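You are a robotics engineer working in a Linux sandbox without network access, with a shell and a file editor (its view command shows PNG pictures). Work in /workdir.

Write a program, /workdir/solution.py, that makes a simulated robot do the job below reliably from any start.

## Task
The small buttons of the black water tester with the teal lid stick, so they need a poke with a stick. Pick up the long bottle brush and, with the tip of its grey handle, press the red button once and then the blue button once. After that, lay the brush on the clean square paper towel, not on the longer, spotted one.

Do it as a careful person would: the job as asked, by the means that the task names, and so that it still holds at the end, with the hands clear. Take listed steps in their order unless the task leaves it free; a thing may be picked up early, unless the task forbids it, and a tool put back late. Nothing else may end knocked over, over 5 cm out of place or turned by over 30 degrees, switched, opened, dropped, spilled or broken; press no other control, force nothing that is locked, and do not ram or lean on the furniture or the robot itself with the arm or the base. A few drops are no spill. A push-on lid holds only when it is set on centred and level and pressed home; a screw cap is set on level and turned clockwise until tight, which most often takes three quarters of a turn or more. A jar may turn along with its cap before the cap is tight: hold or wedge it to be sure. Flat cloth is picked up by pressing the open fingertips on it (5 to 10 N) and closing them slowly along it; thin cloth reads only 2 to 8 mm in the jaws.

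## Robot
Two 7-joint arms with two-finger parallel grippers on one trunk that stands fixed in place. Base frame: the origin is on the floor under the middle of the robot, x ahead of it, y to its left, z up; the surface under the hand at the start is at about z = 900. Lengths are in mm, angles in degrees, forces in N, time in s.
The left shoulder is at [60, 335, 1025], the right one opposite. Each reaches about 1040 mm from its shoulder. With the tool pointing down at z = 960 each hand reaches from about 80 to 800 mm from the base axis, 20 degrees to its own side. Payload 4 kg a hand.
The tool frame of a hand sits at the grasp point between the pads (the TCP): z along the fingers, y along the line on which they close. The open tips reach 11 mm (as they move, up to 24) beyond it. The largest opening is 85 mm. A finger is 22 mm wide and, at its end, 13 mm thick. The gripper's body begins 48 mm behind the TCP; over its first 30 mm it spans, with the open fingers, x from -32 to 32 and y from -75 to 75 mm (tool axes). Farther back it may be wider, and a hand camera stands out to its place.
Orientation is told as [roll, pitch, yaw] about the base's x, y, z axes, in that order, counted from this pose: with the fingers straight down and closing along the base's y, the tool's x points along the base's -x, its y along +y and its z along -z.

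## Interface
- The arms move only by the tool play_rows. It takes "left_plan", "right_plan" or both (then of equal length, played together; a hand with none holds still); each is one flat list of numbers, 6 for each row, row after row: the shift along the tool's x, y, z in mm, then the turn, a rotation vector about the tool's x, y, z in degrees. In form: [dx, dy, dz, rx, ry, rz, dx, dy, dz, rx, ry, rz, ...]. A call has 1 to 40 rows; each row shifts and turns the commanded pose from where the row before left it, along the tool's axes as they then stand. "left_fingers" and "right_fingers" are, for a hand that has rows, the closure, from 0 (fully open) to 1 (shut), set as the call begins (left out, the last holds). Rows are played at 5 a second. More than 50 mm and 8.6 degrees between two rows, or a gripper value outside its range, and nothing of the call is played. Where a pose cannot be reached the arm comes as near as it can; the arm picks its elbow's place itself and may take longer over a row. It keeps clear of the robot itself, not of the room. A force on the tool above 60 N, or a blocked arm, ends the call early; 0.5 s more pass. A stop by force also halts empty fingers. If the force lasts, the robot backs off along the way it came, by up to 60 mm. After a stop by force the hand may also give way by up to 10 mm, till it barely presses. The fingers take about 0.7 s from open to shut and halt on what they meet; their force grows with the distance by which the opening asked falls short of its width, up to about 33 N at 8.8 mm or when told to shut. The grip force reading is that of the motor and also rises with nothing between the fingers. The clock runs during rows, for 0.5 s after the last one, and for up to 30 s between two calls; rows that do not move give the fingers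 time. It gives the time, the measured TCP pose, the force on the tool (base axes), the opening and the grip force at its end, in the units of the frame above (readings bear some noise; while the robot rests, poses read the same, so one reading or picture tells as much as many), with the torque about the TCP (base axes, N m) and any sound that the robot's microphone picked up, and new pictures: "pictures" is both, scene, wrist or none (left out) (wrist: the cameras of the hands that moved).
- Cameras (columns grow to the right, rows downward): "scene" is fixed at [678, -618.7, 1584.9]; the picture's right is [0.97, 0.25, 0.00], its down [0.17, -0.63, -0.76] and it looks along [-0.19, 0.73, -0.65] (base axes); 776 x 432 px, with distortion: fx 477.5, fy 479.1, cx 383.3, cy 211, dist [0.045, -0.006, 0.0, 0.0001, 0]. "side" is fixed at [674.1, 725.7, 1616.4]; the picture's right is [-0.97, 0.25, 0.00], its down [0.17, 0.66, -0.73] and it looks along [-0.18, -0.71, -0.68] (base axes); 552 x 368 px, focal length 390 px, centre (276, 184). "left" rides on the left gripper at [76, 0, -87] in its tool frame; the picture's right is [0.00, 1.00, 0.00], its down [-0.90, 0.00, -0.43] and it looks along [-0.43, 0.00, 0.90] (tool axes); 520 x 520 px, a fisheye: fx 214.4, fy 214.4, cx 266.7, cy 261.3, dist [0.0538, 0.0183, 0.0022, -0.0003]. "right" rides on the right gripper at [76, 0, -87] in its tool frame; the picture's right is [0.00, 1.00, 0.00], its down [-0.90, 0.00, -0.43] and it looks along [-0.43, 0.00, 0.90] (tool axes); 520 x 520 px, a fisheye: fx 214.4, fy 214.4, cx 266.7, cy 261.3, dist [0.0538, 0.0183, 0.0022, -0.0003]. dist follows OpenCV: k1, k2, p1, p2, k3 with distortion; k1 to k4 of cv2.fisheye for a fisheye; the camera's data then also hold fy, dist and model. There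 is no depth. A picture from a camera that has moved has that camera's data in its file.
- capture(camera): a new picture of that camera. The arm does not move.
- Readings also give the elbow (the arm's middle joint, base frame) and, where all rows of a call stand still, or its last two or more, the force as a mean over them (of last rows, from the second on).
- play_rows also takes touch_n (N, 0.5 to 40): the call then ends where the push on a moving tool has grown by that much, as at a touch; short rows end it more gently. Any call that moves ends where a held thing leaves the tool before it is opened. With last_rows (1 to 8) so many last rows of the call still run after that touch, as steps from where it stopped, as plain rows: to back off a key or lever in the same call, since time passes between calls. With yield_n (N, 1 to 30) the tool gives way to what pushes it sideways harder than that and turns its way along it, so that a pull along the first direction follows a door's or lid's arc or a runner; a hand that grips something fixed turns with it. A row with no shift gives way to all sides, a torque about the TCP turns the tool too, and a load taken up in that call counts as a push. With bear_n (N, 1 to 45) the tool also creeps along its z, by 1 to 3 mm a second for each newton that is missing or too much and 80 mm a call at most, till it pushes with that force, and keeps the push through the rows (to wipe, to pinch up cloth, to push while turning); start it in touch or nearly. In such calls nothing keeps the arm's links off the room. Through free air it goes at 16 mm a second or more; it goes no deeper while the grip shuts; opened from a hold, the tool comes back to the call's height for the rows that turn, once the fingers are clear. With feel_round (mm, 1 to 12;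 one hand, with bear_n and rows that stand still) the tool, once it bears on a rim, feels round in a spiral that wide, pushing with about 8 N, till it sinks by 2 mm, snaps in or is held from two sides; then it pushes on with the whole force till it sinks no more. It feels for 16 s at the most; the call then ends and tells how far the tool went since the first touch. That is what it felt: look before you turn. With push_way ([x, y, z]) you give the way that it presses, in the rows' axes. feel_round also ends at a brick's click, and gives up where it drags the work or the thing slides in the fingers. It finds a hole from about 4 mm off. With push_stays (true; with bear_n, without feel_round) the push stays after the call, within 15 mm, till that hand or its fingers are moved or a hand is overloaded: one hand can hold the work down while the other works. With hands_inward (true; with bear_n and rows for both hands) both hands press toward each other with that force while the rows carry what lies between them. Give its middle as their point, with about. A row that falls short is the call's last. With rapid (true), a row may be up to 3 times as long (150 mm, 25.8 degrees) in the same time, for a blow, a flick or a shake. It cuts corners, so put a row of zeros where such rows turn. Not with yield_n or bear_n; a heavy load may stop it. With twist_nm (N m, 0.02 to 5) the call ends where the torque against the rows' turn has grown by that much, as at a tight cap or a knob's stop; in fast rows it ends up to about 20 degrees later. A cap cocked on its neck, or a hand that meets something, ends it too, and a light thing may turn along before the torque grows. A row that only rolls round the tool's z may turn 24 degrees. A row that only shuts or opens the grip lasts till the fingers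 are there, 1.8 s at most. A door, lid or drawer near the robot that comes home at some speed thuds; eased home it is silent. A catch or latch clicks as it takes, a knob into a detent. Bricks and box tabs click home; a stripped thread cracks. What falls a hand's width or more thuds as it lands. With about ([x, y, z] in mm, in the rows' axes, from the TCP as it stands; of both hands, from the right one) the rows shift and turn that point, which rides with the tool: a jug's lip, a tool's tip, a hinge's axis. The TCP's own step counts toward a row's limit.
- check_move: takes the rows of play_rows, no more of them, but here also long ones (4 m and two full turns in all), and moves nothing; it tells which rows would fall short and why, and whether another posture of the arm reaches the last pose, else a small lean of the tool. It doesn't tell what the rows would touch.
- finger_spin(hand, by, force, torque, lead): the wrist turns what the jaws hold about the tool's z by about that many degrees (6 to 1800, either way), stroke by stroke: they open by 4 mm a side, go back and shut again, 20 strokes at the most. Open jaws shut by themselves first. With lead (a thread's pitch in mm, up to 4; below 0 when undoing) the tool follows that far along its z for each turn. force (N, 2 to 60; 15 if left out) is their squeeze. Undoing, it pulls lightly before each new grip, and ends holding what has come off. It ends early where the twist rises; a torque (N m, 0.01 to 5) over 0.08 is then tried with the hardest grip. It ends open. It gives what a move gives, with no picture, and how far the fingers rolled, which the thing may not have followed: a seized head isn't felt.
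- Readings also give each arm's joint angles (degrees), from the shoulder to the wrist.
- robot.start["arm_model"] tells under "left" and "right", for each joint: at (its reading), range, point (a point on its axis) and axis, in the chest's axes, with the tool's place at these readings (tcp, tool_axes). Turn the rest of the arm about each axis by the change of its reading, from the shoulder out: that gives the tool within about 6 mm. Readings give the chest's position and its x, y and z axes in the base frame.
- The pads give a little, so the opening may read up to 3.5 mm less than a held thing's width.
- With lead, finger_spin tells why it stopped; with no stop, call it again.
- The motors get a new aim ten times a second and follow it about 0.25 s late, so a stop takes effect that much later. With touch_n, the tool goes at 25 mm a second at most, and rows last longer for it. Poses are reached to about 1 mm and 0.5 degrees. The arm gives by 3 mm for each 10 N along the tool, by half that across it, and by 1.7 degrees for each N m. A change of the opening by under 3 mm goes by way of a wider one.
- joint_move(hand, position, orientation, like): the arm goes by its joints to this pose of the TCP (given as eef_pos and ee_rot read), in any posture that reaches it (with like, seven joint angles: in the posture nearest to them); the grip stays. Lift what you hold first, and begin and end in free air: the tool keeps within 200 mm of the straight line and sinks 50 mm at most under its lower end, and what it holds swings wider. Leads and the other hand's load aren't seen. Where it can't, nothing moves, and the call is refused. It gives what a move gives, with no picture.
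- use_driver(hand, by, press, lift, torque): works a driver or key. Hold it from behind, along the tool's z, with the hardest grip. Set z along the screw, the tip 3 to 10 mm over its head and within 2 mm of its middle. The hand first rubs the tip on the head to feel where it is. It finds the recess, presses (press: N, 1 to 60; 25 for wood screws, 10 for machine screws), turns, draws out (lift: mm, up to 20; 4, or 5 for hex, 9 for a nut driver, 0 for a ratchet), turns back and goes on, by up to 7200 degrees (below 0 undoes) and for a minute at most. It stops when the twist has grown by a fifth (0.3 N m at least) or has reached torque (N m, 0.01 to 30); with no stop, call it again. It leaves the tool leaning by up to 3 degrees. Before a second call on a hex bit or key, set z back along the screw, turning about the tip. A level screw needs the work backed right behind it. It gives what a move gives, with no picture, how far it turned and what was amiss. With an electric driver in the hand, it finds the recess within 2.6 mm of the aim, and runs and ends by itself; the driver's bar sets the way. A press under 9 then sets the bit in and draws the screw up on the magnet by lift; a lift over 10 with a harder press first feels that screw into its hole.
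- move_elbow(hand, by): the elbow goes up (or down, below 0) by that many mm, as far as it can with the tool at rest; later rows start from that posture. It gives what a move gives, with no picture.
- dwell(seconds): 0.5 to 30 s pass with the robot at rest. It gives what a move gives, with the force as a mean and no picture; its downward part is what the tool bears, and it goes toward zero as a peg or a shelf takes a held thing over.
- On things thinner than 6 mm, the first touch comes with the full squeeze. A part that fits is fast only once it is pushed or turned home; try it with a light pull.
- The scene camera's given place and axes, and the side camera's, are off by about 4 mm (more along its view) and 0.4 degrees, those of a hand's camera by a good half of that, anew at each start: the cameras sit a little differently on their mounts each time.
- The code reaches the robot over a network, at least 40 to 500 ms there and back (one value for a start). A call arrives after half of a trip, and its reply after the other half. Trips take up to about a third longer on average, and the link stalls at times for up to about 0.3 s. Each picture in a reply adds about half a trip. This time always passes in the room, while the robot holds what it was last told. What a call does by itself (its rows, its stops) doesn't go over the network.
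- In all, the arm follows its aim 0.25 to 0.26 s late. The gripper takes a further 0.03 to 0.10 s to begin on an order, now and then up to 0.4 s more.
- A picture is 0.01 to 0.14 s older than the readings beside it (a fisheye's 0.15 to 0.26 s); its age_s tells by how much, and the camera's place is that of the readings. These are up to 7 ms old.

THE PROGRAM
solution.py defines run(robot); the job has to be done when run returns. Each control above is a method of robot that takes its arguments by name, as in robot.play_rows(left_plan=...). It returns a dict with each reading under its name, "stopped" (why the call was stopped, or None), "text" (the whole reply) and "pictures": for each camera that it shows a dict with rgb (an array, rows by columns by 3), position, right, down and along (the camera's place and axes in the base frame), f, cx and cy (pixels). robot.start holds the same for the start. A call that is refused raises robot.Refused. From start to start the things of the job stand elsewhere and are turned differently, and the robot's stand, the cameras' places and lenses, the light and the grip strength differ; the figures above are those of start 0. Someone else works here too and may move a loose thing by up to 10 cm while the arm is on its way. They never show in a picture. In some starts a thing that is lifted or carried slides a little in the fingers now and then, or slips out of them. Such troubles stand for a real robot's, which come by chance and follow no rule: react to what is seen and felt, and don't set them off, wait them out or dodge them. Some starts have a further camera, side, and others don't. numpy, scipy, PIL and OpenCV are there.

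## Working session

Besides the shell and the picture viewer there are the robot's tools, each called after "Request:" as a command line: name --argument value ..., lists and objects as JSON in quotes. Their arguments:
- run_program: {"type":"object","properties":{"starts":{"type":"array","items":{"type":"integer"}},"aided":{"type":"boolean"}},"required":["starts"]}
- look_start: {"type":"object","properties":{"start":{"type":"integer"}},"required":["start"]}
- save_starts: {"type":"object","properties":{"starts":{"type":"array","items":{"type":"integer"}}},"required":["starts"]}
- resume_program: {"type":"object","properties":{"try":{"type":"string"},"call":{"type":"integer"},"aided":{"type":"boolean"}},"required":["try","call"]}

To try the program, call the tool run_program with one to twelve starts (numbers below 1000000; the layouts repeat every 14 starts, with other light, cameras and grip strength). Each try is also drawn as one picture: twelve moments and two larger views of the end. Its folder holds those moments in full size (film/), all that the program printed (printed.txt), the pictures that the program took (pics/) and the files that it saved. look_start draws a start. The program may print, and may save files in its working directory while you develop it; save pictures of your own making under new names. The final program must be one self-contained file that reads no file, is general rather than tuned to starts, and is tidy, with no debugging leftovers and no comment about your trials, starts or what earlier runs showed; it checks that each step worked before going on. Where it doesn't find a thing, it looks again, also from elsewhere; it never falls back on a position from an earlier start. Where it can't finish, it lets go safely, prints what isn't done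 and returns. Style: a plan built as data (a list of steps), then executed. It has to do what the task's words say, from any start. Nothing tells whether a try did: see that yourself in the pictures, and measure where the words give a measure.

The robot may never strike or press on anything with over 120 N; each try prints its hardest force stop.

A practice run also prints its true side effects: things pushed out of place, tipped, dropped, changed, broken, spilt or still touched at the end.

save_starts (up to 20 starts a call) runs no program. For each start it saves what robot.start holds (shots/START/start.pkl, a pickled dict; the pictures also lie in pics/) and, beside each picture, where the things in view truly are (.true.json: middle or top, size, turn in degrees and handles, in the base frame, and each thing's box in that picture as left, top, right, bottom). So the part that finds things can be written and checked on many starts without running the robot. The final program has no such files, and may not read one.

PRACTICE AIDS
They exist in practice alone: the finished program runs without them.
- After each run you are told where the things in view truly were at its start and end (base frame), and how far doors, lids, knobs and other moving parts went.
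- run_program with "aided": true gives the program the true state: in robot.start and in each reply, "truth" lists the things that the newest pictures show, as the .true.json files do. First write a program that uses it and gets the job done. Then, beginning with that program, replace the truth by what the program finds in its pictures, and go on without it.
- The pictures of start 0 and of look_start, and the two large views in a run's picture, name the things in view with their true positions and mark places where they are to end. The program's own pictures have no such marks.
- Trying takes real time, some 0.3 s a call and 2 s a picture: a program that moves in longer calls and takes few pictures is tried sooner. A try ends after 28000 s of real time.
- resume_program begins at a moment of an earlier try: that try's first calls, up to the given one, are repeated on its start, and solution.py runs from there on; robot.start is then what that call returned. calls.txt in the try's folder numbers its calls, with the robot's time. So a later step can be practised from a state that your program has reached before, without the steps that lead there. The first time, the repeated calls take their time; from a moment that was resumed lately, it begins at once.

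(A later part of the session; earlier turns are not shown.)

Request:
run_program --starts '[138,139,140,141,142,143,144,145,146,147]' --aided true

```text
start 138: the program crashed; ended at 9 s after 1 calls; force stops 0; side effects: none; picture: runs/036_start138/film.png
truly, at the start (base frame, mm): bottle brush middle [652.0, 56.0, 932.0], turned -7.0 degrees; power button middle [880.0, 55.0, 966.0], slid to -0.0 (shut 0.0, open 3.0); zero button middle [880.0, 98.0, 966.0], slid to -0.0 (shut 0.0, open 3.0); spare paper towel middle [550.0, 350.0, 900.0]; pool thermometer middle [713.0, -150.0, 907.0], turned -70.0 degrees; chlorine tablet middle [665.0, -280.0, 911.0], turned -90.0 degrees; tablet tub middle [693.0, -280.0, 930.0], turned -90.0 degrees; chlorine tablet middle [693.0, -308.0, 911.0], turned -90.0 degrees; chlorine comparator middle [728.0, 454.0, 947.0], turned -96.0 degrees; spare sample bottle cap middle [833.0, -270.0, 1023.0], turned -84.0 degrees
truly, at the end (base frame, mm): bottle brush middle [652.0, 56.0, 932.0], turned -7.0 degrees; power button middle [880.0, 55.0, 966.0], slid to -0.0 (shut 0.0, open 3.0); zero button middle [880.0, 98.0, 966.0], slid to -0.0 (shut 0.0, open 3.0); spare paper towel middle [550.0, 350.0, 900.0]; chlorine tablet middle [665.0, -280.0, 911.0], turned -90.0 degrees; tablet tub middle [693.0, -280.0, 930.0], turned -90.0 degrees; chlorine tablet middle [693.0, -252.0, 911.0], turned -90.0 degrees; chlorine tablet middle [693.0, -308.0, 911.0], turned -90.0 degrees; pool thermometer middle [713.0, -150.0, 907.0], turned -70.0 degrees; chlorine comparator middle [728.0, 454.0, 947.0], turned -96.0 degrees; chlorine tablet middle [721.0, -280.0, 911.0], turned -90.0 degrees
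truly, parts that move: power button slides from 0 (shut) to 3 (open) mm: -0 at the start, -0 to -0 on the way, -0 at the end; zero button slides from 0 (shut) to 3 (open) mm: -0 at the start, -0 to -0 on the way, -0 at the end
Traceback (most recent call last):
  File "solution.py", line 1015, in run
    try: _run(_Robot(robot))
         ~~~~^^^^^^^^^^^^^^^
  File "solution.py", line 944, in run
    step.action(job, *step.arguments)
    ~~~~~~~~~~~^^^^^^^^^^^^^^^^^^^^^^
  File "solution.py", line 739, in survey
    for views in self.views_from_lookouts():
                 ~~~~~~~~~~~~~~~~~~~~~~~~^^
  File "solution.py", line 733, in views_from_lookouts
    self.arms[index].unwind_to(poses[index])
    ~~~~~~~~~~~~~~~~~~~~~~~~~~^^^^^^^^^^^^^^
  File "solution.py", line 611, in unwind_to
    self.move(pose, opening=FULL_OPENING)
    ~~~~~~~~~^^^^^^^^^^^^^^^^^^^^^^^^^^^^
  File "solution.py", line 584, in move
    played = self.play(self.rows_through(goals, pace) + [STILL], opening)
  File "solution.py", line 1021, in _play2
    if 'phase' not in _X: _X['phase']=PHASE[tuple(np.round(s.robot.start['left_eef_pos'][:1]))] if 0 else int(abs(s.robot.start['right_eef_pos'][0])*10)%6
                                                                                                                  ^^^^^^^
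AttributeError: 'Arm' object has no attribute 'robot'

start 139: the program crashed; ended at 9 s after 1 calls; force stops 0; side effects: none; picture: runs/036_start139/film.png
truly, at the start (base frame, mm): bottle brush middle [583.0, -4.0, 932.0], turned -168.0 degrees; power button middle [830.0, 105.0, 966.0], slid to -0.0 (shut 0.0, open 3.0); zero button middle [830.0, 148.0, 966.0], slid to -0.0 (shut 0.0, open 3.0); spare paper towel middle [500.0, 400.0, 900.0]; pool thermometer middle [730.0, -138.0, 907.0], turned -70.0 degrees; chlorine tablet middle [682.0, -268.0, 911.0], turned -90.0 degrees; chlorine tablet middle [710.0, -240.0, 911.0], turned -90.0 degrees; tablet tub middle [710.0, -268.0, 930.0], turned -90.0 degrees; chlorine tablet middle [710.0, -296.0, 911.0], turned -90.0 degrees; chlorine tablet middle [738.0, -268.0, 911.0], turned -90.0 degrees; top right test bench drawer middle [701.0, -113.0, 769.0], slid to 0.0 (shut 0.0, open 655.0); read button middle [830.0, 55.0, 966.0], slid to -0.0 (shut 0.0, open 3.0); spare sample bottle cap middle [850.0, -258.0, 1023.0], turned -84.0 degrees
truly, at the end (base frame, mm): bottle brush middle [583.0, -4.0, 932.0], turned -168.0 degrees; power button middle [830.0, 105.0, 966.0], slid to -0.0 (shut 0.0, open 3.0); zero button middle [830.0, 148.0, 966.0], slid to -0.0 (shut 0.0, open 3.0); spare paper towel middle [500.0, 400.0, 900.0]; chlorine tablet middle [682.0, -268.0, 911.0], turned -90.0 degrees; tablet tub middle [710.0, -268.0, 930.0], turned -90.0 degrees; chlorine tablet middle [710.0, -240.0, 911.0], turned -90.0 degrees; chlorine tablet middle [710.0, -296.0, 911.0], turned -90.0 degrees
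truly, parts that move: power button slides from 0 (shut) to 3 (open) mm: -0 at the start, -0 to -0 on the way, -0 at the end; zero button slides from 0 (shut) to 3 (open) mm: -0 at the start, -0 to -0 on the way, -0 at the end; top right test bench drawer slides from 0 (shut) to 655 (open) mm: 0 at the start, 0 to 0 on the way, 0 at the end; read button slides from 0 (shut) to 3 (open) mm: -0 at the start, -0 to -0 on the way, -0 at the end
Traceback (most recent call last):
  File "solution.py", line 1015, in run
    try: _run(_Robot(robot))
         ~~~~^^^^^^^^^^^^^^^
  File "solution.py", line 944, in run
    step.action(job, *step.arguments)
    ~~~~~~~~~~~^^^^^^^^^^^^^^^^^^^^^^
  File "solution.py", line 739, in survey
    for views in self.views_from_lookouts():
                 ~~~~~~~~~~~~~~~~~~~~~~~~^^
  File "solution.py", line 733, in views_from_lookouts
    self.arms[index].unwind_to(poses[index])
    ~~~~~~~~~~~~~~~~~~~~~~~~~~^^^^^^^^^^^^^^
  File "solution.py", line 611, in unwind_to
    self.move(pose, opening=FULL_OPENING)
    ~~~~~~~~~^^^^^^^^^^^^^^^^^^^^^^^^^^^^
  File "solution.py", line 584, in move
    played = self.play(self.rows_through(goals, pace) + [STILL], opening)
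  File "solution.py", line 1021, in _play2
    if 'phase' not in _X: _X['phase']=PHASE[tuple(np.round(s.robot.start['left_eef_pos'][:1]))] if 0 else int(abs(s.robot.start['right_eef_pos'][0])*10)%6
                                                                                                                  ^^^^^^^
AttributeError: 'Arm' object has no attribute 'robot'

start 140: the program crashed; ended at 9 s after 1 calls; force stops 0; side effects: none; picture: runs/036_start140/film.png
truly, at the start (base frame, mm): bottle brush middle [493.0, -115.0, 932.0], turned 119.0 degrees; power button middle [830.0, 105.0, 966.0], slid to -0.0 (shut 0.0, open 3.0); zero button middle [830.0, 148.0, 966.0], slid to -0.0 (shut 0.0, open 3.0); spare paper towel middle [500.0, 400.0, 900.0]; chlorine comparator middle [678.0, 504.0, 947.0], turned -96.0 degrees
truly, at the end (base frame, mm): bottle brush middle [493.0, -115.0, 932.0], turned 119.0 degrees; power button middle [830.0, 105.0, 966.0], slid to -0.0 (shut 0.0, open 3.0); zero button middle [830.0, 148.0, 966.0], slid to -0.0 (shut 0.0, open 3.0); spare paper towel middle [500.0, 400.0, 900.0]; chlorine tablet middle [682.0, -286.0, 911.0], turned -90.0 degrees; tablet tub middle [710.0, -286.0, 930.0], turned -90.0 degrees; chlorine tablet middle [710.0, -258.0, 911.0], turned -90.0 degrees; chlorine comparator middle [678.0, 504.0, 947.0], turned -96.0 degrees; chlorine tablet middle [710.0, -314.0, 911.0], turned -90.0 degrees; pool thermometer middle [730.0, -156.0, 907.0], turned -70.0 degrees
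truly, parts that move: power button slides from 0 (shut) to 3 (open) mm: -0 at the start, -0 to -0 on the way, -0 at the end; zero button slides from 0 (shut) to 3 (open) mm: -0 at the start, -0 to -0 on the way, -0 at the end
Traceback (most recent call last):
  File "solution.py", line 1015, in run
    try: _run(_Robot(robot))
         ~~~~^^^^^^^^^^^^^^^
  File "solution.py", line 944, in run
    step.action(job, *step.arguments)
    ~~~~~~~~~~~^^^^^^^^^^^^^^^^^^^^^^
  File "solution.py", line 739, in survey
    for views in self.views_from_lookouts():
                 ~~~~~~~~~~~~~~~~~~~~~~~~^^
  File "solution.py", line 733, in views_from_lookouts
    self.arms[index].unwind_to(poses[index])
    ~~~~~~~~~~~~~~~~~~~~~~~~~~^^^^^^^^^^^^^^
  File "solution.py", line 611, in unwind_to
    self.move(pose, opening=FULL_OPENING)
    ~~~~~~~~~^^^^^^^^^^^^^^^^^^^^^^^^^^^^
  File "solution.py", line 584, in move
    played = self.play(self.rows_through(goals, pace) + [STILL], opening)
  File "solution.py", line 1021, in _play2
    if 'phase' not in _X: _X['phase']=PHASE[tuple(np.round(s.robot.start['left_eef_pos'][:1]))] if 0 else int(abs(s.robot.start['right_eef_pos'][0])*10)%6
                                                                                                                  ^^^^^^^
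AttributeError: 'Arm' object has no attribute 'robot'

start 141: the program crashed; ended at 8 s after 1 calls; force stops 0; side effects: none; picture: runs/036_start141/film.png
truly, at the start (base frame, mm): bottle brush middle [490.0, 163.0, 932.0], turned 175.0 degrees; power button middle [830.0, 105.0, 966.0], slid to -0.0 (shut 0.0, open 3.0); zero button middle [830.0, 148.0, 966.0], slid to -0.0 (shut 0.0, open 3.0); spare paper towel middle [500.0, 400.0, 900.0]; chlorine comparator middle [678.0, 504.0, 947.0], turned -96.0 degrees; yellow dropper cap middle [790.0, 460.0, 971.0], turned -82.0 degrees; yellow dropper cap middle [790.0, 390.0, 971.0], turned -85.0 degrees; red dropper cap middle [790.0, 530.0, 971.0], turned -79.0 degrees; dpd buffer dropper middle [790.0, 460.0, 940.0], turned -82.0 degrees; dpd dye dropper middle [790.0, 390.0, 940.0], turned -85.0 degrees; phenol red dropper middle [790.0, 530.0, 940.0], turned -79.0 degrees
truly, at the end (base frame, mm): bottle brush middle [490.0, 163.0, 932.0], turned 175.0 degrees; power button middle [830.0, 105.0, 966.0], slid to -0.0 (shut 0.0, open 3.0); zero button middle [830.0, 148.0, 966.0], slid to -0.0 (shut 0.0, open 3.0); spare paper towel middle [500.0, 400.0, 900.0]; chlorine comparator middle [678.0, 504.0, 947.0], turned -96.0 degrees; yellow dropper cap middle [790.0, 460.0, 971.0], turned -82.0 degrees; yellow dropper cap middle [790.0, 390.0, 971.0], turned -85.0 degrees; red dropper cap middle [790.0, 530.0, 971.0], turned -79.0 degrees; dpd buffer dropper middle [790.0, 460.0, 940.0], turned -82.0 degrees; dpd dye dropper middle [790.0, 390.0, 940.0], turned -85.0 degrees; phenol red dropper middle [790.0, 530.0, 940.0], turned -79.0 degrees
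truly, parts that move: power button slides from 0 (shut) to 3 (open) mm: -0 at the start, -0 to -0 on the way, -0 at the end; zero button slides from 0 (shut) to 3 (open) mm: -0 at the start, -0 to -0 on the way, -0 at the end
Traceback (most recent call last):
  File "solution.py", line 1015, in run
    try: _run(_Robot(robot))
         ~~~~^^^^^^^^^^^^^^^
  File "solution.py", line 944, in run
    step.action(job, *step.arguments)
    ~~~~~~~~~~~^^^^^^^^^^^^^^^^^^^^^^
  File "solution.py", line 739, in survey
    for views in self.views_from_lookouts():
                 ~~~~~~~~~~~~~~~~~~~~~~~~^^
  File "solution.py", line 733, in views_from_lookouts
    self.arms[index].unwind_to(poses[index])
    ~~~~~~~~~~~~~~~~~~~~~~~~~~^^^^^^^^^^^^^^
  File "solution.py", line 611, in unwind_to
    self.move(pose, opening=FULL_OPENING)
    ~~~~~~~~~^^^^^^^^^^^^^^^^^^^^^^^^^^^^
  File "solution.py", line 584, in move
    played = self.play(self.rows_through(goals, pace) + [STILL], opening)
  File "solution.py", line 1021, in _play2
    if 'phase' not in _X: _X['phase']=PHASE[tuple(np.round(s.robot.start['left_eef_pos'][:1]))] if 0 else int(abs(s.robot.start['right_eef_pos'][0])*10)%6
                                                                                                                  ^^^^^^^
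AttributeError: 'Arm' object has no attribute 'robot'

start 142: the program crashed; ended at 9 s after 1 calls; force stops 0; side effects: none; picture: runs/036_start142/film.png
truly, at the start (base frame, mm): bottle brush middle [568.0, -117.0, 932.0], turned 83.0 degrees; power button middle [880.0, 55.0, 966.0], slid to -0.0 (shut 0.0, open 3.0); zero button middle [880.0, 98.0, 966.0], slid to -0.0 (shut 0.0, open 3.0); spare paper towel middle [550.0, 350.0, 900.0]; pool thermometer middle [780.0, -203.0, 907.0], turned -70.0 degrees; tablet tub middle [760.0, -333.0, 930.0], turned -90.0 degrees
truly, at the end (base frame, mm): bottle brush middle [568.0, -117.0, 932.0], turned 83.0 degrees; power button middle [880.0, 55.0, 966.0], slid to -0.0 (shut 0.0, open 3.0); zero button middle [880.0, 98.0, 966.0], slid to -0.0 (shut 0.0, open 3.0); spare paper towel middle [550.0, 350.0, 900.0]
truly, parts that move: power button slides from 0 (shut) to 3 (open) mm: -0 at the start, -0 to -0 on the way, -0 at the end; zero button slides from 0 (shut) to 3 (open) mm: -0 at the start, -0 to -0 on the way, -0 at the end
Traceback (most recent call last):
  File "solution.py", line 1015, in run
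    try: _run(_Robot(robot))
         ~~~~^^^^^^^^^^^^^^^
  File "solution.py", line 944, in run
    step.action(job, *step.arguments)
    ~~~~~~~~~~~^^^^^^^^^^^^^^^^^^^^^^
  File "solution.py", line 739, in survey
    for views in self.views_from_lookouts():
                 ~~~~~~~~~~~~~~~~~~~~~~~~^^
  File "solution.py", line 733, in views_from_lookouts
    self.arms[index].unwind_to(poses[index])
    ~~~~~~~~~~~~~~~~~~~~~~~~~~^^^^^^^^^^^^^^
  File "solution.py", line 611, in unwind_to
    self.move(pose, opening=FULL_OPENING)
    ~~~~~~~~~^^^^^^^^^^^^^^^^^^^^^^^^^^^^
  File "solution.py", line 584, in move
    played = self.play(self.rows_through(goals, pace) + [STILL], opening)
  File "solution.py", line 1021, in _play2
    if 'phase' not in _X: _X['phase']=PHASE[tuple(np.round(s.robot.start['left_eef_pos'][:1]))] if 0 else int(abs(s.robot.start['right_eef_pos'][0])*10)%6
                                                                                                                  ^^^^^^^
AttributeError: 'Arm' object has no attribute 'robot'

start 143: the program crashed; ended at 8 s after 1 calls; force stops 0; side effects: none; picture: runs/036_start143/film.png
truly, at the start (base frame, mm): bottle brush middle [589.0, 140.0, 932.0], turned -159.0 degrees; power button middle [830.0, 55.0, 966.0], slid to -0.0 (shut 0.0, open 3.0); zero button middle [830.0, 98.0, 966.0], slid to -0.0 (shut 0.0, open 3.0); spare paper towel middle [500.0, 350.0, 900.0]; chlorine comparator middle [678.0, 454.0, 947.0], turned -96.0 degrees; pool thermometer middle [730.0, -211.0, 907.0], turned -70.0 degrees
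truly, at the end (base frame, mm): bottle brush middle [589.0, 140.0, 932.0], turned -159.0 degrees; power button middle [830.0, 55.0, 966.0], slid to -0.0 (shut 0.0, open 3.0); zero button middle [830.0, 98.0, 966.0], slid to -0.0 (shut 0.0, open 3.0); spare paper towel middle [500.0, 350.0, 900.0]; chlorine comparator middle [678.0, 454.0, 947.0], turned -96.0 degrees; chlorine tablet middle [682.0, -341.0, 911.0], turned -90.0 degrees; chlorine tablet middle [710.0, -313.0, 911.0], turned -90.0 degrees; tablet tub middle [710.0, -341.0, 930.0], turned -90.0 degrees; pool thermometer middle [730.0, -211.0, 907.0], turned -70.0 degrees
truly, parts that move: power button slides from 0 (shut) to 3 (open) mm: -0 at the start, -0 to -0 on the way, -0 at the end; zero button slides from 0 (shut) to 3 (open) mm: -0 at the start, -0 to -0 on the way, -0 at the end
Traceback (most recent call last):
  File "solution.py", line 1015, in run
    try: _run(_Robot(robot))
         ~~~~^^^^^^^^^^^^^^^
  File "solution.py", line 944, in run
    step.action(job, *step.arguments)
    ~~~~~~~~~~~^^^^^^^^^^^^^^^^^^^^^^
  File "solution.py", line 739, in survey
    for views in self.views_from_lookouts():
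                 ~~~~~~~~~~~~~~~~~~~~~~~~^^
  File "solution.py", line 733, in views_from_lookouts
    self.arms[index].unwind_to(poses[index])
    ~~~~~~~~~~~~~~~~~~~~~~~~~~^^^^^^^^^^^^^^
  File "solution.py", line 611, in unwind_to
    self.move(pose, opening=FULL_OPENING)
    ~~~~~~~~~^^^^^^^^^^^^^^^^^^^^^^^^^^^^
  File "solution.py", line 584, in move
    played = self.play(self.rows_through(goals, pace) + [STILL], opening)
  File "solution.py", line 1021, in _play2
    if 'phase' not in _X: _X['phase']=PHASE[tuple(np.round(s.robot.start['left_eef_pos'][:1]))] if 0 else int(abs(s.robot.start['right_eef_pos'][0])*10)%6
                                                                                                                  ^^^^^^^
AttributeError: 'Arm' object has no attribute 'robot'

start 144: the program crashed; ended at 9 s after 1 calls; force stops 0; side effects: none; picture: runs/036_start144/film.png
truly, at the start (base frame, mm): bottle brush middle [485.0, -58.0, 932.0], turned 115.0 degrees; power button middle [780.0, 155.0, 966.0], slid to -0.0 (shut 0.0, open 3.0); zero button middle [780.0, 198.0, 966.0], slid to -0.0 (shut 0.0, open 3.0); spare paper towel middle [450.0, 450.0, 900.0]; chlorine tablet middle [697.0, -180.0, 911.0], turned -90.0 degrees; chlorine tablet middle [725.0, -152.0, 911.0], turned -90.0 degrees; tablet tub middle [725.0, -180.0, 930.0], turned -90.0 degrees; pool thermometer middle [745.0, -50.0, 907.0], turned -70.0 degrees; chlorine tablet middle [725.0, -208.0, 911.0], turned -90.0 degrees; chlorine tablet middle [753.0, -180.0, 911.0], turned -90.0 degrees; read button middle [780.0, 105.0, 966.0], slid to -0.0 (shut 0.0, open 3.0); top right test bench drawer middle [651.0, -63.0, 769.0], slid to 0.0 (shut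 0.0, open 655.0); spare sample bottle cap middle [865.0, -170.0, 1023.0], turned -84.0 degrees
truly, at the end (base frame, mm): bottle brush middle [485.0, -58.0, 932.0], turned 115.0 degrees; power button middle [780.0, 155.0, 966.0], slid to -0.0 (shut 0.0, open 3.0); zero button middle [780.0, 198.0, 966.0], slid to -0.0 (shut 0.0, open 3.0); spare paper towel middle [450.0, 450.0, 900.0]; chlorine tablet middle [697.0, -180.0, 911.0], turned -90.0 degrees; tablet tub middle [725.0, -180.0, 930.0], turned -90.0 degrees; chlorine tablet middle [725.0, -208.0, 911.0], turned -90.0 degrees; chlorine tablet middle [725.0, -152.0, 911.0], turned -90.0 degrees
truly, parts that move: power button slides from 0 (shut) to 3 (open) mm: -0 at the start, -0 to -0 on the way, -0 at the end; zero button slides from 0 (shut) to 3 (open) mm: -0 at the start, -0 to -0 on the way, -0 at the end; read button slides from 0 (shut) to 3 (open) mm: -0 at the start, -0 to -0 on the way, -0 at the end; top right test bench drawer slides from 0 (shut) to 655 (open) mm: 0 at the start, 0 to 0 on the way, 0 at the end
Traceback (most recent call last):
  File "solution.py", line 1015, in run
    try: _run(_Robot(robot))
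         ~~~~^^^^^^^^^^^^^^^
  File "solution.py", line 944, in run
    step.action(job, *step.arguments)
    ~~~~~~~~~~~^^^^^^^^^^^^^^^^^^^^^^
  File "solution.py", line 739, in survey
    for views in self.views_from_lookouts():
                 ~~~~~~~~~~~~~~~~~~~~~~~~^^
  File "solution.py", line 733, in views_from_lookouts
    self.arms[index].unwind_to(poses[index])
    ~~~~~~~~~~~~~~~~~~~~~~~~~~^^^^^^^^^^^^^^
  File "solution.py", line 611, in unwind_to
    self.move(pose, opening=FULL_OPENING)
    ~~~~~~~~~^^^^^^^^^^^^^^^^^^^^^^^^^^^^
  File "solution.py", line 584, in move
    played = self.play(self.rows_through(goals, pace) + [STILL], opening)
  File "solution.py", line 1021, in _play2
    if 'phase' not in _X: _X['phase']=PHASE[tuple(np.round(s.robot.start['left_eef_pos'][:1]))] if 0 else int(abs(s.robot.start['right_eef_pos'][0])*10)%6
                                                                                                                  ^^^^^^^
AttributeError: 'Arm' object has no attribute 'robot'

start 145: the program crashed; ended at 8 s after 1 calls; force stops 0; side effects: none; picture: runs/036_start145/film.png
truly, at the start (base frame, mm): bottle brush middle [455.0, 165.0, 932.0], turned 28.0 degrees; power button middle [780.0, 155.0, 966.0], slid to -0.0 (shut 0.0, open 3.0); zero button middle [780.0, 198.0, 966.0], slid to -0.0 (shut 0.0, open 3.0); spare paper towel middle [450.0, 450.0, 900.0]; pool thermometer middle [680.0, -4.0, 907.0], turned -70.0 degrees; tablet tub middle [660.0, -134.0, 930.0], turned -90.0 degrees; chlorine tablet middle [660.0, -162.0, 911.0], turned -90.0 degrees; chlorine comparator middle [628.0, 554.0, 947.0], turned -96.0 degrees; chlorine tablet middle [688.0, -134.0, 911.0], turned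 -90.0 degrees; read button middle [780.0, 105.0, 966.0], slid to -0.0 (shut 0.0, open 3.0)
truly, at the end (base frame, mm): bottle brush middle [455.0, 165.0, 932.0], turned 28.0 degrees; power button middle [780.0, 155.0, 966.0], slid to -0.0 (shut 0.0, open 3.0); zero button middle [780.0, 198.0, 966.0], slid to -0.0 (shut 0.0, open 3.0); spare paper towel middle [450.0, 450.0, 900.0]; chlorine tablet middle [632.0, -134.0, 911.0], turned -90.0 degrees; tablet tub middle [660.0, -134.0, 930.0], turned -90.0 degrees; chlorine tablet middle [660.0, -162.0, 911.0], turned -90.0 degrees; chlorine tablet middle [660.0, -106.0, 911.0], turned -90.0 degrees; chlorine comparator middle [628.0, 554.0, 947.0], turned -96.0 degrees; chlorine tablet middle [688.0, -134.0, 911.0], turned -90.0 degrees
truly, parts that move: power button slides from 0 (shut) to 3 (open) mm: -0 at the start, -0 to -0 on the way, -0 at the end; zero button slides from 0 (shut) to 3 (open) mm: -0 at the start, -0 to -0 on the way, -0 at the end; read button slides from 0 (shut) to 3 (open) mm: -0 at the start, -0 to -0 on the way, -0 at the end
Traceback (most recent call last):
  File "solution.py", line 1015, in run
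    try: _run(_Robot(robot))
         ~~~~^^^^^^^^^^^^^^^
  File "solution.py", line 944, in run
    step.action(job, *step.arguments)
    ~~~~~~~~~~~^^^^^^^^^^^^^^^^^^^^^^
  File "solution.py", line 739, in survey
    for views in self.views_from_lookouts():
                 ~~~~~~~~~~~~~~~~~~~~~~~~^^
  File "solution.py", line 733, in views_from_lookouts
    self.arms[index].unwind_to(poses[index])
    ~~~~~~~~~~~~~~~~~~~~~~~~~~^^^^^^^^^^^^^^
  File "solution.py", line 611, in unwind_to
    self.move(pose, opening=FULL_OPENING)
    ~~~~~~~~~^^^^^^^^^^^^^^^^^^^^^^^^^^^^
  File "solution.py", line 584, in move
    played = self.play(self.rows_through(goals, pace) + [STILL], opening)
  File "solution.py", line 1021, in _play2
    if 'phase' not in _X: _X['phase']=PHASE[tuple(np.round(s.robot.start['left_eef_pos'][:1]))] if 0 else int(abs(s.robot.start['right_eef_pos'][0])*10)%6
                                                                                                                  ^^^^^^^
AttributeError: 'Arm' object has no attribute 'robot'

start 146: the program crashed; ended at 9 s after 1 calls; force stops 0; side effects: none; picture: runs/036_start146/film.png
truly, at the start (base frame, mm): bottle brush middle [519.0, 183.0, 932.0], turned -21.0 degrees; power button middle [830.0, 105.0, 966.0], slid to -0.0 (shut 0.0, open 3.0); zero button middle [830.0, 148.0, 966.0], slid to -0.0 (shut 0.0, open 3.0); spare paper towel middle [500.0, 400.0, 900.0]; chlorine comparator middle [678.0, 504.0, 947.0], turned -96.0 degrees; pool thermometer middle [704.0, -100.0, 907.0], turned -70.0 degrees; yellow dropper cap middle [790.0, 460.0, 971.0], turned -82.0 degrees; tablet tub middle [684.0, -230.0, 930.0], turned -90.0 degrees; yellow dropper cap middle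 [790.0, 390.0, 971.0], turned -85.0 degrees; red dropper cap middle [790.0, 530.0, 971.0], turned -79.0 degrees; dpd buffer dropper middle [790.0, 460.0, 940.0], turned -82.0 degrees; chlorine tablet middle [684.0, -258.0, 911.0], turned -90.0 degrees; dpd dye dropper middle [790.0, 390.0, 940.0], turned -85.0 degrees; phenol red dropper middle [790.0, 530.0, 940.0], turned -79.0 degrees; spare sample bottle cap middle [824.0, -220.0, 1023.0], turned -84.0 degrees; read button middle [830.0, 55.0, 966.0], slid to -0.0 (shut 0.0, open 3.0)
truly, at the end (base frame, mm): bottle brush middle [519.0, 183.0, 932.0], turned -21.0 degrees; power button middle [830.0, 105.0, 966.0], slid to -0.0 (shut 0.0, open 3.0); zero button middle [830.0, 148.0, 966.0], slid to -0.0 (shut 0.0, open 3.0); spare paper towel middle [500.0, 400.0, 900.0]; chlorine comparator middle [678.0, 504.0, 947.0], turned -96.0 degrees; yellow dropper cap middle [790.0, 460.0, 971.0], turned -82.0 degrees; yellow dropper cap middle [790.0, 390.0, 971.0], turned -85.0 degrees; red dropper cap middle [790.0, 530.0, 971.0], turned -79.0 degrees; tablet tub middle [684.0, -230.0, 930.0], turned -90.0 degrees; dpd buffer dropper middle [790.0, 460.0, 940.0], turned -82.0 degrees; chlorine tablet middle [684.0, -202.0, 911.0], turned -90.0 degrees; dpd dye dropper middle [790.0, 390.0, 940.0], turned -85.0 degrees; chlorine tablet middle [684.0, -258.0, 911.0], turned -90.0 degrees; phenol red dropper middle [790.0, 530.0, 940.0], turned -79.0 degrees; chlorine tablet middle [712.0, -230.0, 911.0], turned -90.0 degrees; pool thermometer middle [704.0, -100.0, 907.0], turned -70.0 degrees
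truly, parts that move: power button slides from 0 (shut) to 3 (open) mm: -0 at the start, -0 to -0 on the way, -0 at the end; zero button slides from 0 (shut) to 3 (open) mm: -0 at the start, -0 to -0 on the way, -0 at the end; read button slides from 0 (shut) to 3 (open) mm: -0 at the start, -0 to -0 on the way, -0 at the end
Traceback (most recent call last):
  File "solution.py", line 1015, in run
    try: _run(_Robot(robot))
         ~~~~^^^^^^^^^^^^^^^
  File "solution.py", line 944, in run
    step.action(job, *step.arguments)
    ~~~~~~~~~~~^^^^^^^^^^^^^^^^^^^^^^
  File "solution.py", line 739, in survey
    for views in self.views_from_lookouts():
                 ~~~~~~~~~~~~~~~~~~~~~~~~^^
  File "solution.py", line 733, in views_from_lookouts
    self.arms[index].unwind_to(poses[index])
    ~~~~~~~~~~~~~~~~~~~~~~~~~~^^^^^^^^^^^^^^
  File "solution.py", line 611, in unwind_to
    self.move(pose, opening=FULL_OPENING)
    ~~~~~~~~~^^^^^^^^^^^^^^^^^^^^^^^^^^^^
  File "solution.py", line 584, in move
    played = self.play(self.rows_through(goals, pace) + [STILL], opening)
  File "solution.py", line 1021, in _play2
    if 'phase' not in _X: _X['phase']=PHASE[tuple(np.round(s.robot.start['left_eef_pos'][:1]))] if 0 else int(abs(s.robot.start['right_eef_pos'][0])*10)%6
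                                                                                                                  ^^^^^^^
AttributeError: 'Arm' object has no attribute 'robot'

start 147: the program crashed; ended at 9 s after 1 calls; force stops 0; side effects: none; picture: runs/036_start147/film.png
truly, at the start (base frame, mm): bottle brush middle [543.0, 133.0, 932.0], turned 173.0 degrees; power button middle [830.0, 55.0, 966.0], slid to -0.0 (shut 0.0, open 3.0); zero button middle [830.0, 98.0, 966.0], slid to -0.0 (shut 0.0, open 3.0); spare paper towel middle [500.0, 350.0, 900.0]
truly, at the end (base frame, mm): bottle brush middle [543.0, 133.0, 932.0], turned 173.0 degrees; power button middle [830.0, 55.0, 966.0], slid to -0.0 (shut 0.0, open 3.0); zero button middle [830.0, 98.0, 966.0], slid to -0.0 (shut 0.0, open 3.0); spare paper towel middle [500.0, 350.0, 900.0]; chlorine tablet middle [682.0, -308.0, 911.0], turned -90.0 degrees; chlorine tablet middle [710.0, -280.0, 911.0], turned -90.0 degrees; tablet tub middle [710.0, -308.0, 930.0], turned -90.0 degrees; pool thermometer middle [730.0, -178.0, 907.0], turned -70.0 degrees; chlorine tablet middle [710.0, -336.0, 911.0], turned -90.0 degrees
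truly, parts that move: power button slides from 0 (shut) to 3 (open) mm: -0 at the start, -0 to -0 on the way, -0 at the end; zero button slides from 0 (shut) to 3 (open) mm: -0 at the start, -0 to -0 on the way, -0 at the end
Traceback (most recent call last):
  File "solution.py", line 1015, in run
    try: _run(_Robot(robot))
         ~~~~^^^^^^^^^^^^^^^
  File "solution.py", line 944, in run
    step.action(job, *step.arguments)
    ~~~~~~~~~~~^^^^^^^^^^^^^^^^^^^^^^
  File "solution.py", line 739, in survey
    for views in self.views_from_lookouts():
                 ~~~~~~~~~~~~~~~~~~~~~~~~^^
  File "solution.py", line 733, in views_from_lookouts
    self.arms[index].unwind_to(poses[index])
    ~~~~~~~~~~~~~~~~~~~~~~~~~~^^^^^^^^^^^^^^
  File "solution.py", line 611, in unwind_to
    self.move(pose, opening=FULL_OPENING)
    ~~~~~~~~~^^^^^^^^^^^^^^^^^^^^^^^^^^^^
  File "solution.py", line 584, in move
    played = self.play(self.rows_through(goals, pace) + [STILL], opening)
  File "solution.py", line 1021, in _play2
    if 'phase' not in _X: _X['phase']=PHASE[tuple(np.round(s.robot.start['left_eef_pos'][:1]))] if 0 else int(abs(s.robot.start['right_eef_pos'][0])*10)%6
                                                                                                                  ^^^^^^^
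AttributeError: 'Arm' object has no attribute 'robot'
```

```bash
cd /workdir && ls && cat build.py && cat x4.py && cat shim.py
```

```text
a.txt
b.txt
build.py
crutch.py
data.py
e1.py
e10.py
e11.py
e12.py
e13.py
e14.py
e2.py
e3.py
e4.py
e5.py
e6.py
e7.py
e8.py
e9.py
e9h.py
geo.py
hd.py
kin.py
lib0.py
m0.png
m1.png
m2.png
mont.py
pics
r2.py
r3.py
runs
sheet.py
shim.py
shots
solution.py
src
src_bak1
src_bak2
start0
t1.py
t10.py
t11.py
t12.py
t13.py
t14.py
t15.py
t16.py
t17.py
t18.py
t19.py
t2.py
t20.py
t21.py
t22.py
t23.py
t3.py
t4.py
t5.py
t6.py
t7.py
t8.py
t9.py
tab.py
v.py
vis.py
x1.py
x2.py
x3.py
x4.py
x5.py
x6.py
z.png
z.py
z2.png
import sys,glob
s='\n\n\n'.join(open(f).read().strip('\n') for f in sorted(glob.glob('/workdir/src/*.py')))+'\n'
for extra in sys.argv[1:]: s+='\n\n'+open(extra).read()
open('/workdir/solution.py','w').write(s); compile(s,'solution.py','exec')
_play=Arm.play; _X=dict(done=False)
def _play2(s,rows,opening=None,**o):
    if 'phase' not in _X: _X['phase']=PHASE[tuple(np.round(s.robot.start['left_eef_pos'][:1]))] if 0 else int(abs(s.robot.start['right_eef_pos'][0])*10)%6
    if s.side=='left' and s.held is not None and not _X['done']:
        w=_where(); j=_S['job']; ph=_X['phase']
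        hit={0:w=='face_tester',1:w=='face_tester',2:w=='face_tester' and s.brush.axis[2]>.9,3:w=='press.aim',4:w=='take_brush',5:w=='lay_on_towel'}[ph]
        if hit:
            _X['done']=True; n=max(1,int(len(rows)*(0.6,1,0.6,0.5,0.7,0.5)[ph])); print('FORCED DROP phase',ph)
            _play(s,rows[:n]); h=s.held; s.held=None; _play(s,[STILL]*2,40.); s.held=h
            return _play(s,[STILL]*4,0.)
    return _play(s,rows,opening,**o)
Arm.play=_play2
ATTEMPTS=4
import sys as _sys, pickle as _pickle, time as _time, builtins as _b
_dev=open('dev.txt','w'); _LOG=[]; _T={}; _S=dict(job=None,clock=0,read={})
def _d(*a): _b.print(*a,file=_dev,flush=True)
def print(*a): _b.print(*a); _d('>>>',*a)
def _where():
    f=_sys._getframe(2); n=[]
    while f:
        if isinstance(f.f_locals.get('self'),Job) and f.f_code.co_name not in('look','call','views_from_lookouts','<listcomp>','<genexpr>'): n.append(f.f_code.co_name)
        f=f.f_back
    return '.'.join(n[::-1])
def _things(r):
    tr=r.get('truth') or []; tr=tr['things'] if isinstance(tr,dict) else tr
    return {t['name']:t for t in tr}
class _Robot:
    def __init__(s,r): s.r=r; s.start=r.start; s.Refused=r.Refused; _T.update(_things(r.start)); _S['read']={k:v for k,v in r.start.items() if k not in('pictures','truth','arm_model')}
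    def __getattr__(s,name):
        def call(**kw):
            w=_where()
            try: r=getattr(s.r,name)(**kw)
            except s.r.Refused as e: _d('REFUSED',w,name,e); raise
            if name in('capture','check_move') and name not in _S: _S[name]=1; _d('KEYS',name,list(r))
            if name=='capture':
                c=kw['camera']; _T.update(_things(r)); _LOG.append(dict(tag=w,cam=c,pic=r['pictures'][c],truth=r.get('truth'),read=_S['read'],cpu=_time.process_time()))
            elif name=='check_move': _d('    check',r['text'][:200])
            else:
                _S['read']={k:v for k,v in r.items() if k not in('pictures','truth')}
                h=kw.get('hand') or ('left' if 'left_plan' in kw else 'right')
                _d(f"[{r['clock']}] {w} {name[:5]} {h[0]} n={len(kw.get(h+'_plan',[]))//6} p={np.round(r[h+'_eef_pos']).astype(int)} F={r[h+'_force']} w={r[h+'_gripper_width']} q={np.round(r[h+'_joint angles']).astype(int)} e={np.round(r[h+'_elbow']).astype(int)} {r.get('heard') or ''} {(r['stopped'] or '')[:90]}")
            return r
        return call
def _true_brush():
    t=_T.get('bottle brush')
    if not t: return None
    h=np.array(t['handles'][0]); d=unit(np.array(t['centre'])-h)
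    if t['tilt']<3: d=direction(t['yaw'],4.8)
    elif _S['job'].left.held is not None: d=Rotation.from_rotvec(-_S['job'].left.axes[:,1]*np.radians(4.5)).apply(d)
    return Brush(h-55*d,d)
def _wrap(name):
    f=globals()[name]
    def g(*a,**k):
        t0=_time.process_time(); r=f(*a,**k); s=''
        if isinstance(r,Brush):
            s=f'score {r.score:.2f} tip {r.tip.round(1)} hd {r.heading:.0f}'; t=_true_brush()
            if name!='spot_brush': s+=f' shift {(r.tip-a[1].tip).round(1)} {np.degrees(np.arccos(min(1,r.axis@a[1].axis))):.1f}'
            if t: s+=f' ERR {(r.tip-t.tip).round(1)} {np.degrees(np.arccos(min(1,r.axis@t.axis))):.1f}'
        elif isinstance(r,Spot):
            s=f'score {r.score:.2f} at {r.origin.round(1)} hd {r.heading:.1f}'
            t=_T.get('power button' if name=='find_tester' else 'spare paper towel')
            if t: s+=f" ERR {(r.origin-(t['handles'][0] if name=='find_tester' else t['centre'])).round(1)}"
        elif name=='display_text': s=f'lit {r.sum()}'
        else: s=str(None if r is None else np.round(r,1))
        _d(f'    #{len(_LOG)-1} {name} {s} ({_time.process_time()-t0:.1f}s)'); return r
    globals()[name]=g
for _n in('spot_brush','fit_lying','fit_held','find_tester','find_towel','display_text','mount_offset'): _wrap(_n)
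_init=Job.__init__
def _init2(s,r): _S['job']=s; _init(s,r)
Job.__init__=_init2
_run=run
def run(robot):
    for c,p in robot.start['pictures'].items(): _LOG.append(dict(tag='start',cam=c,pic=p,truth=robot.start.get('truth'),read={k:v for k,v in robot.start.items() if k not in('pictures','truth')}))
    try: _run(_Robot(robot))
    finally: _pickle.dump(_LOG,open('log.pkl','wb'))
```

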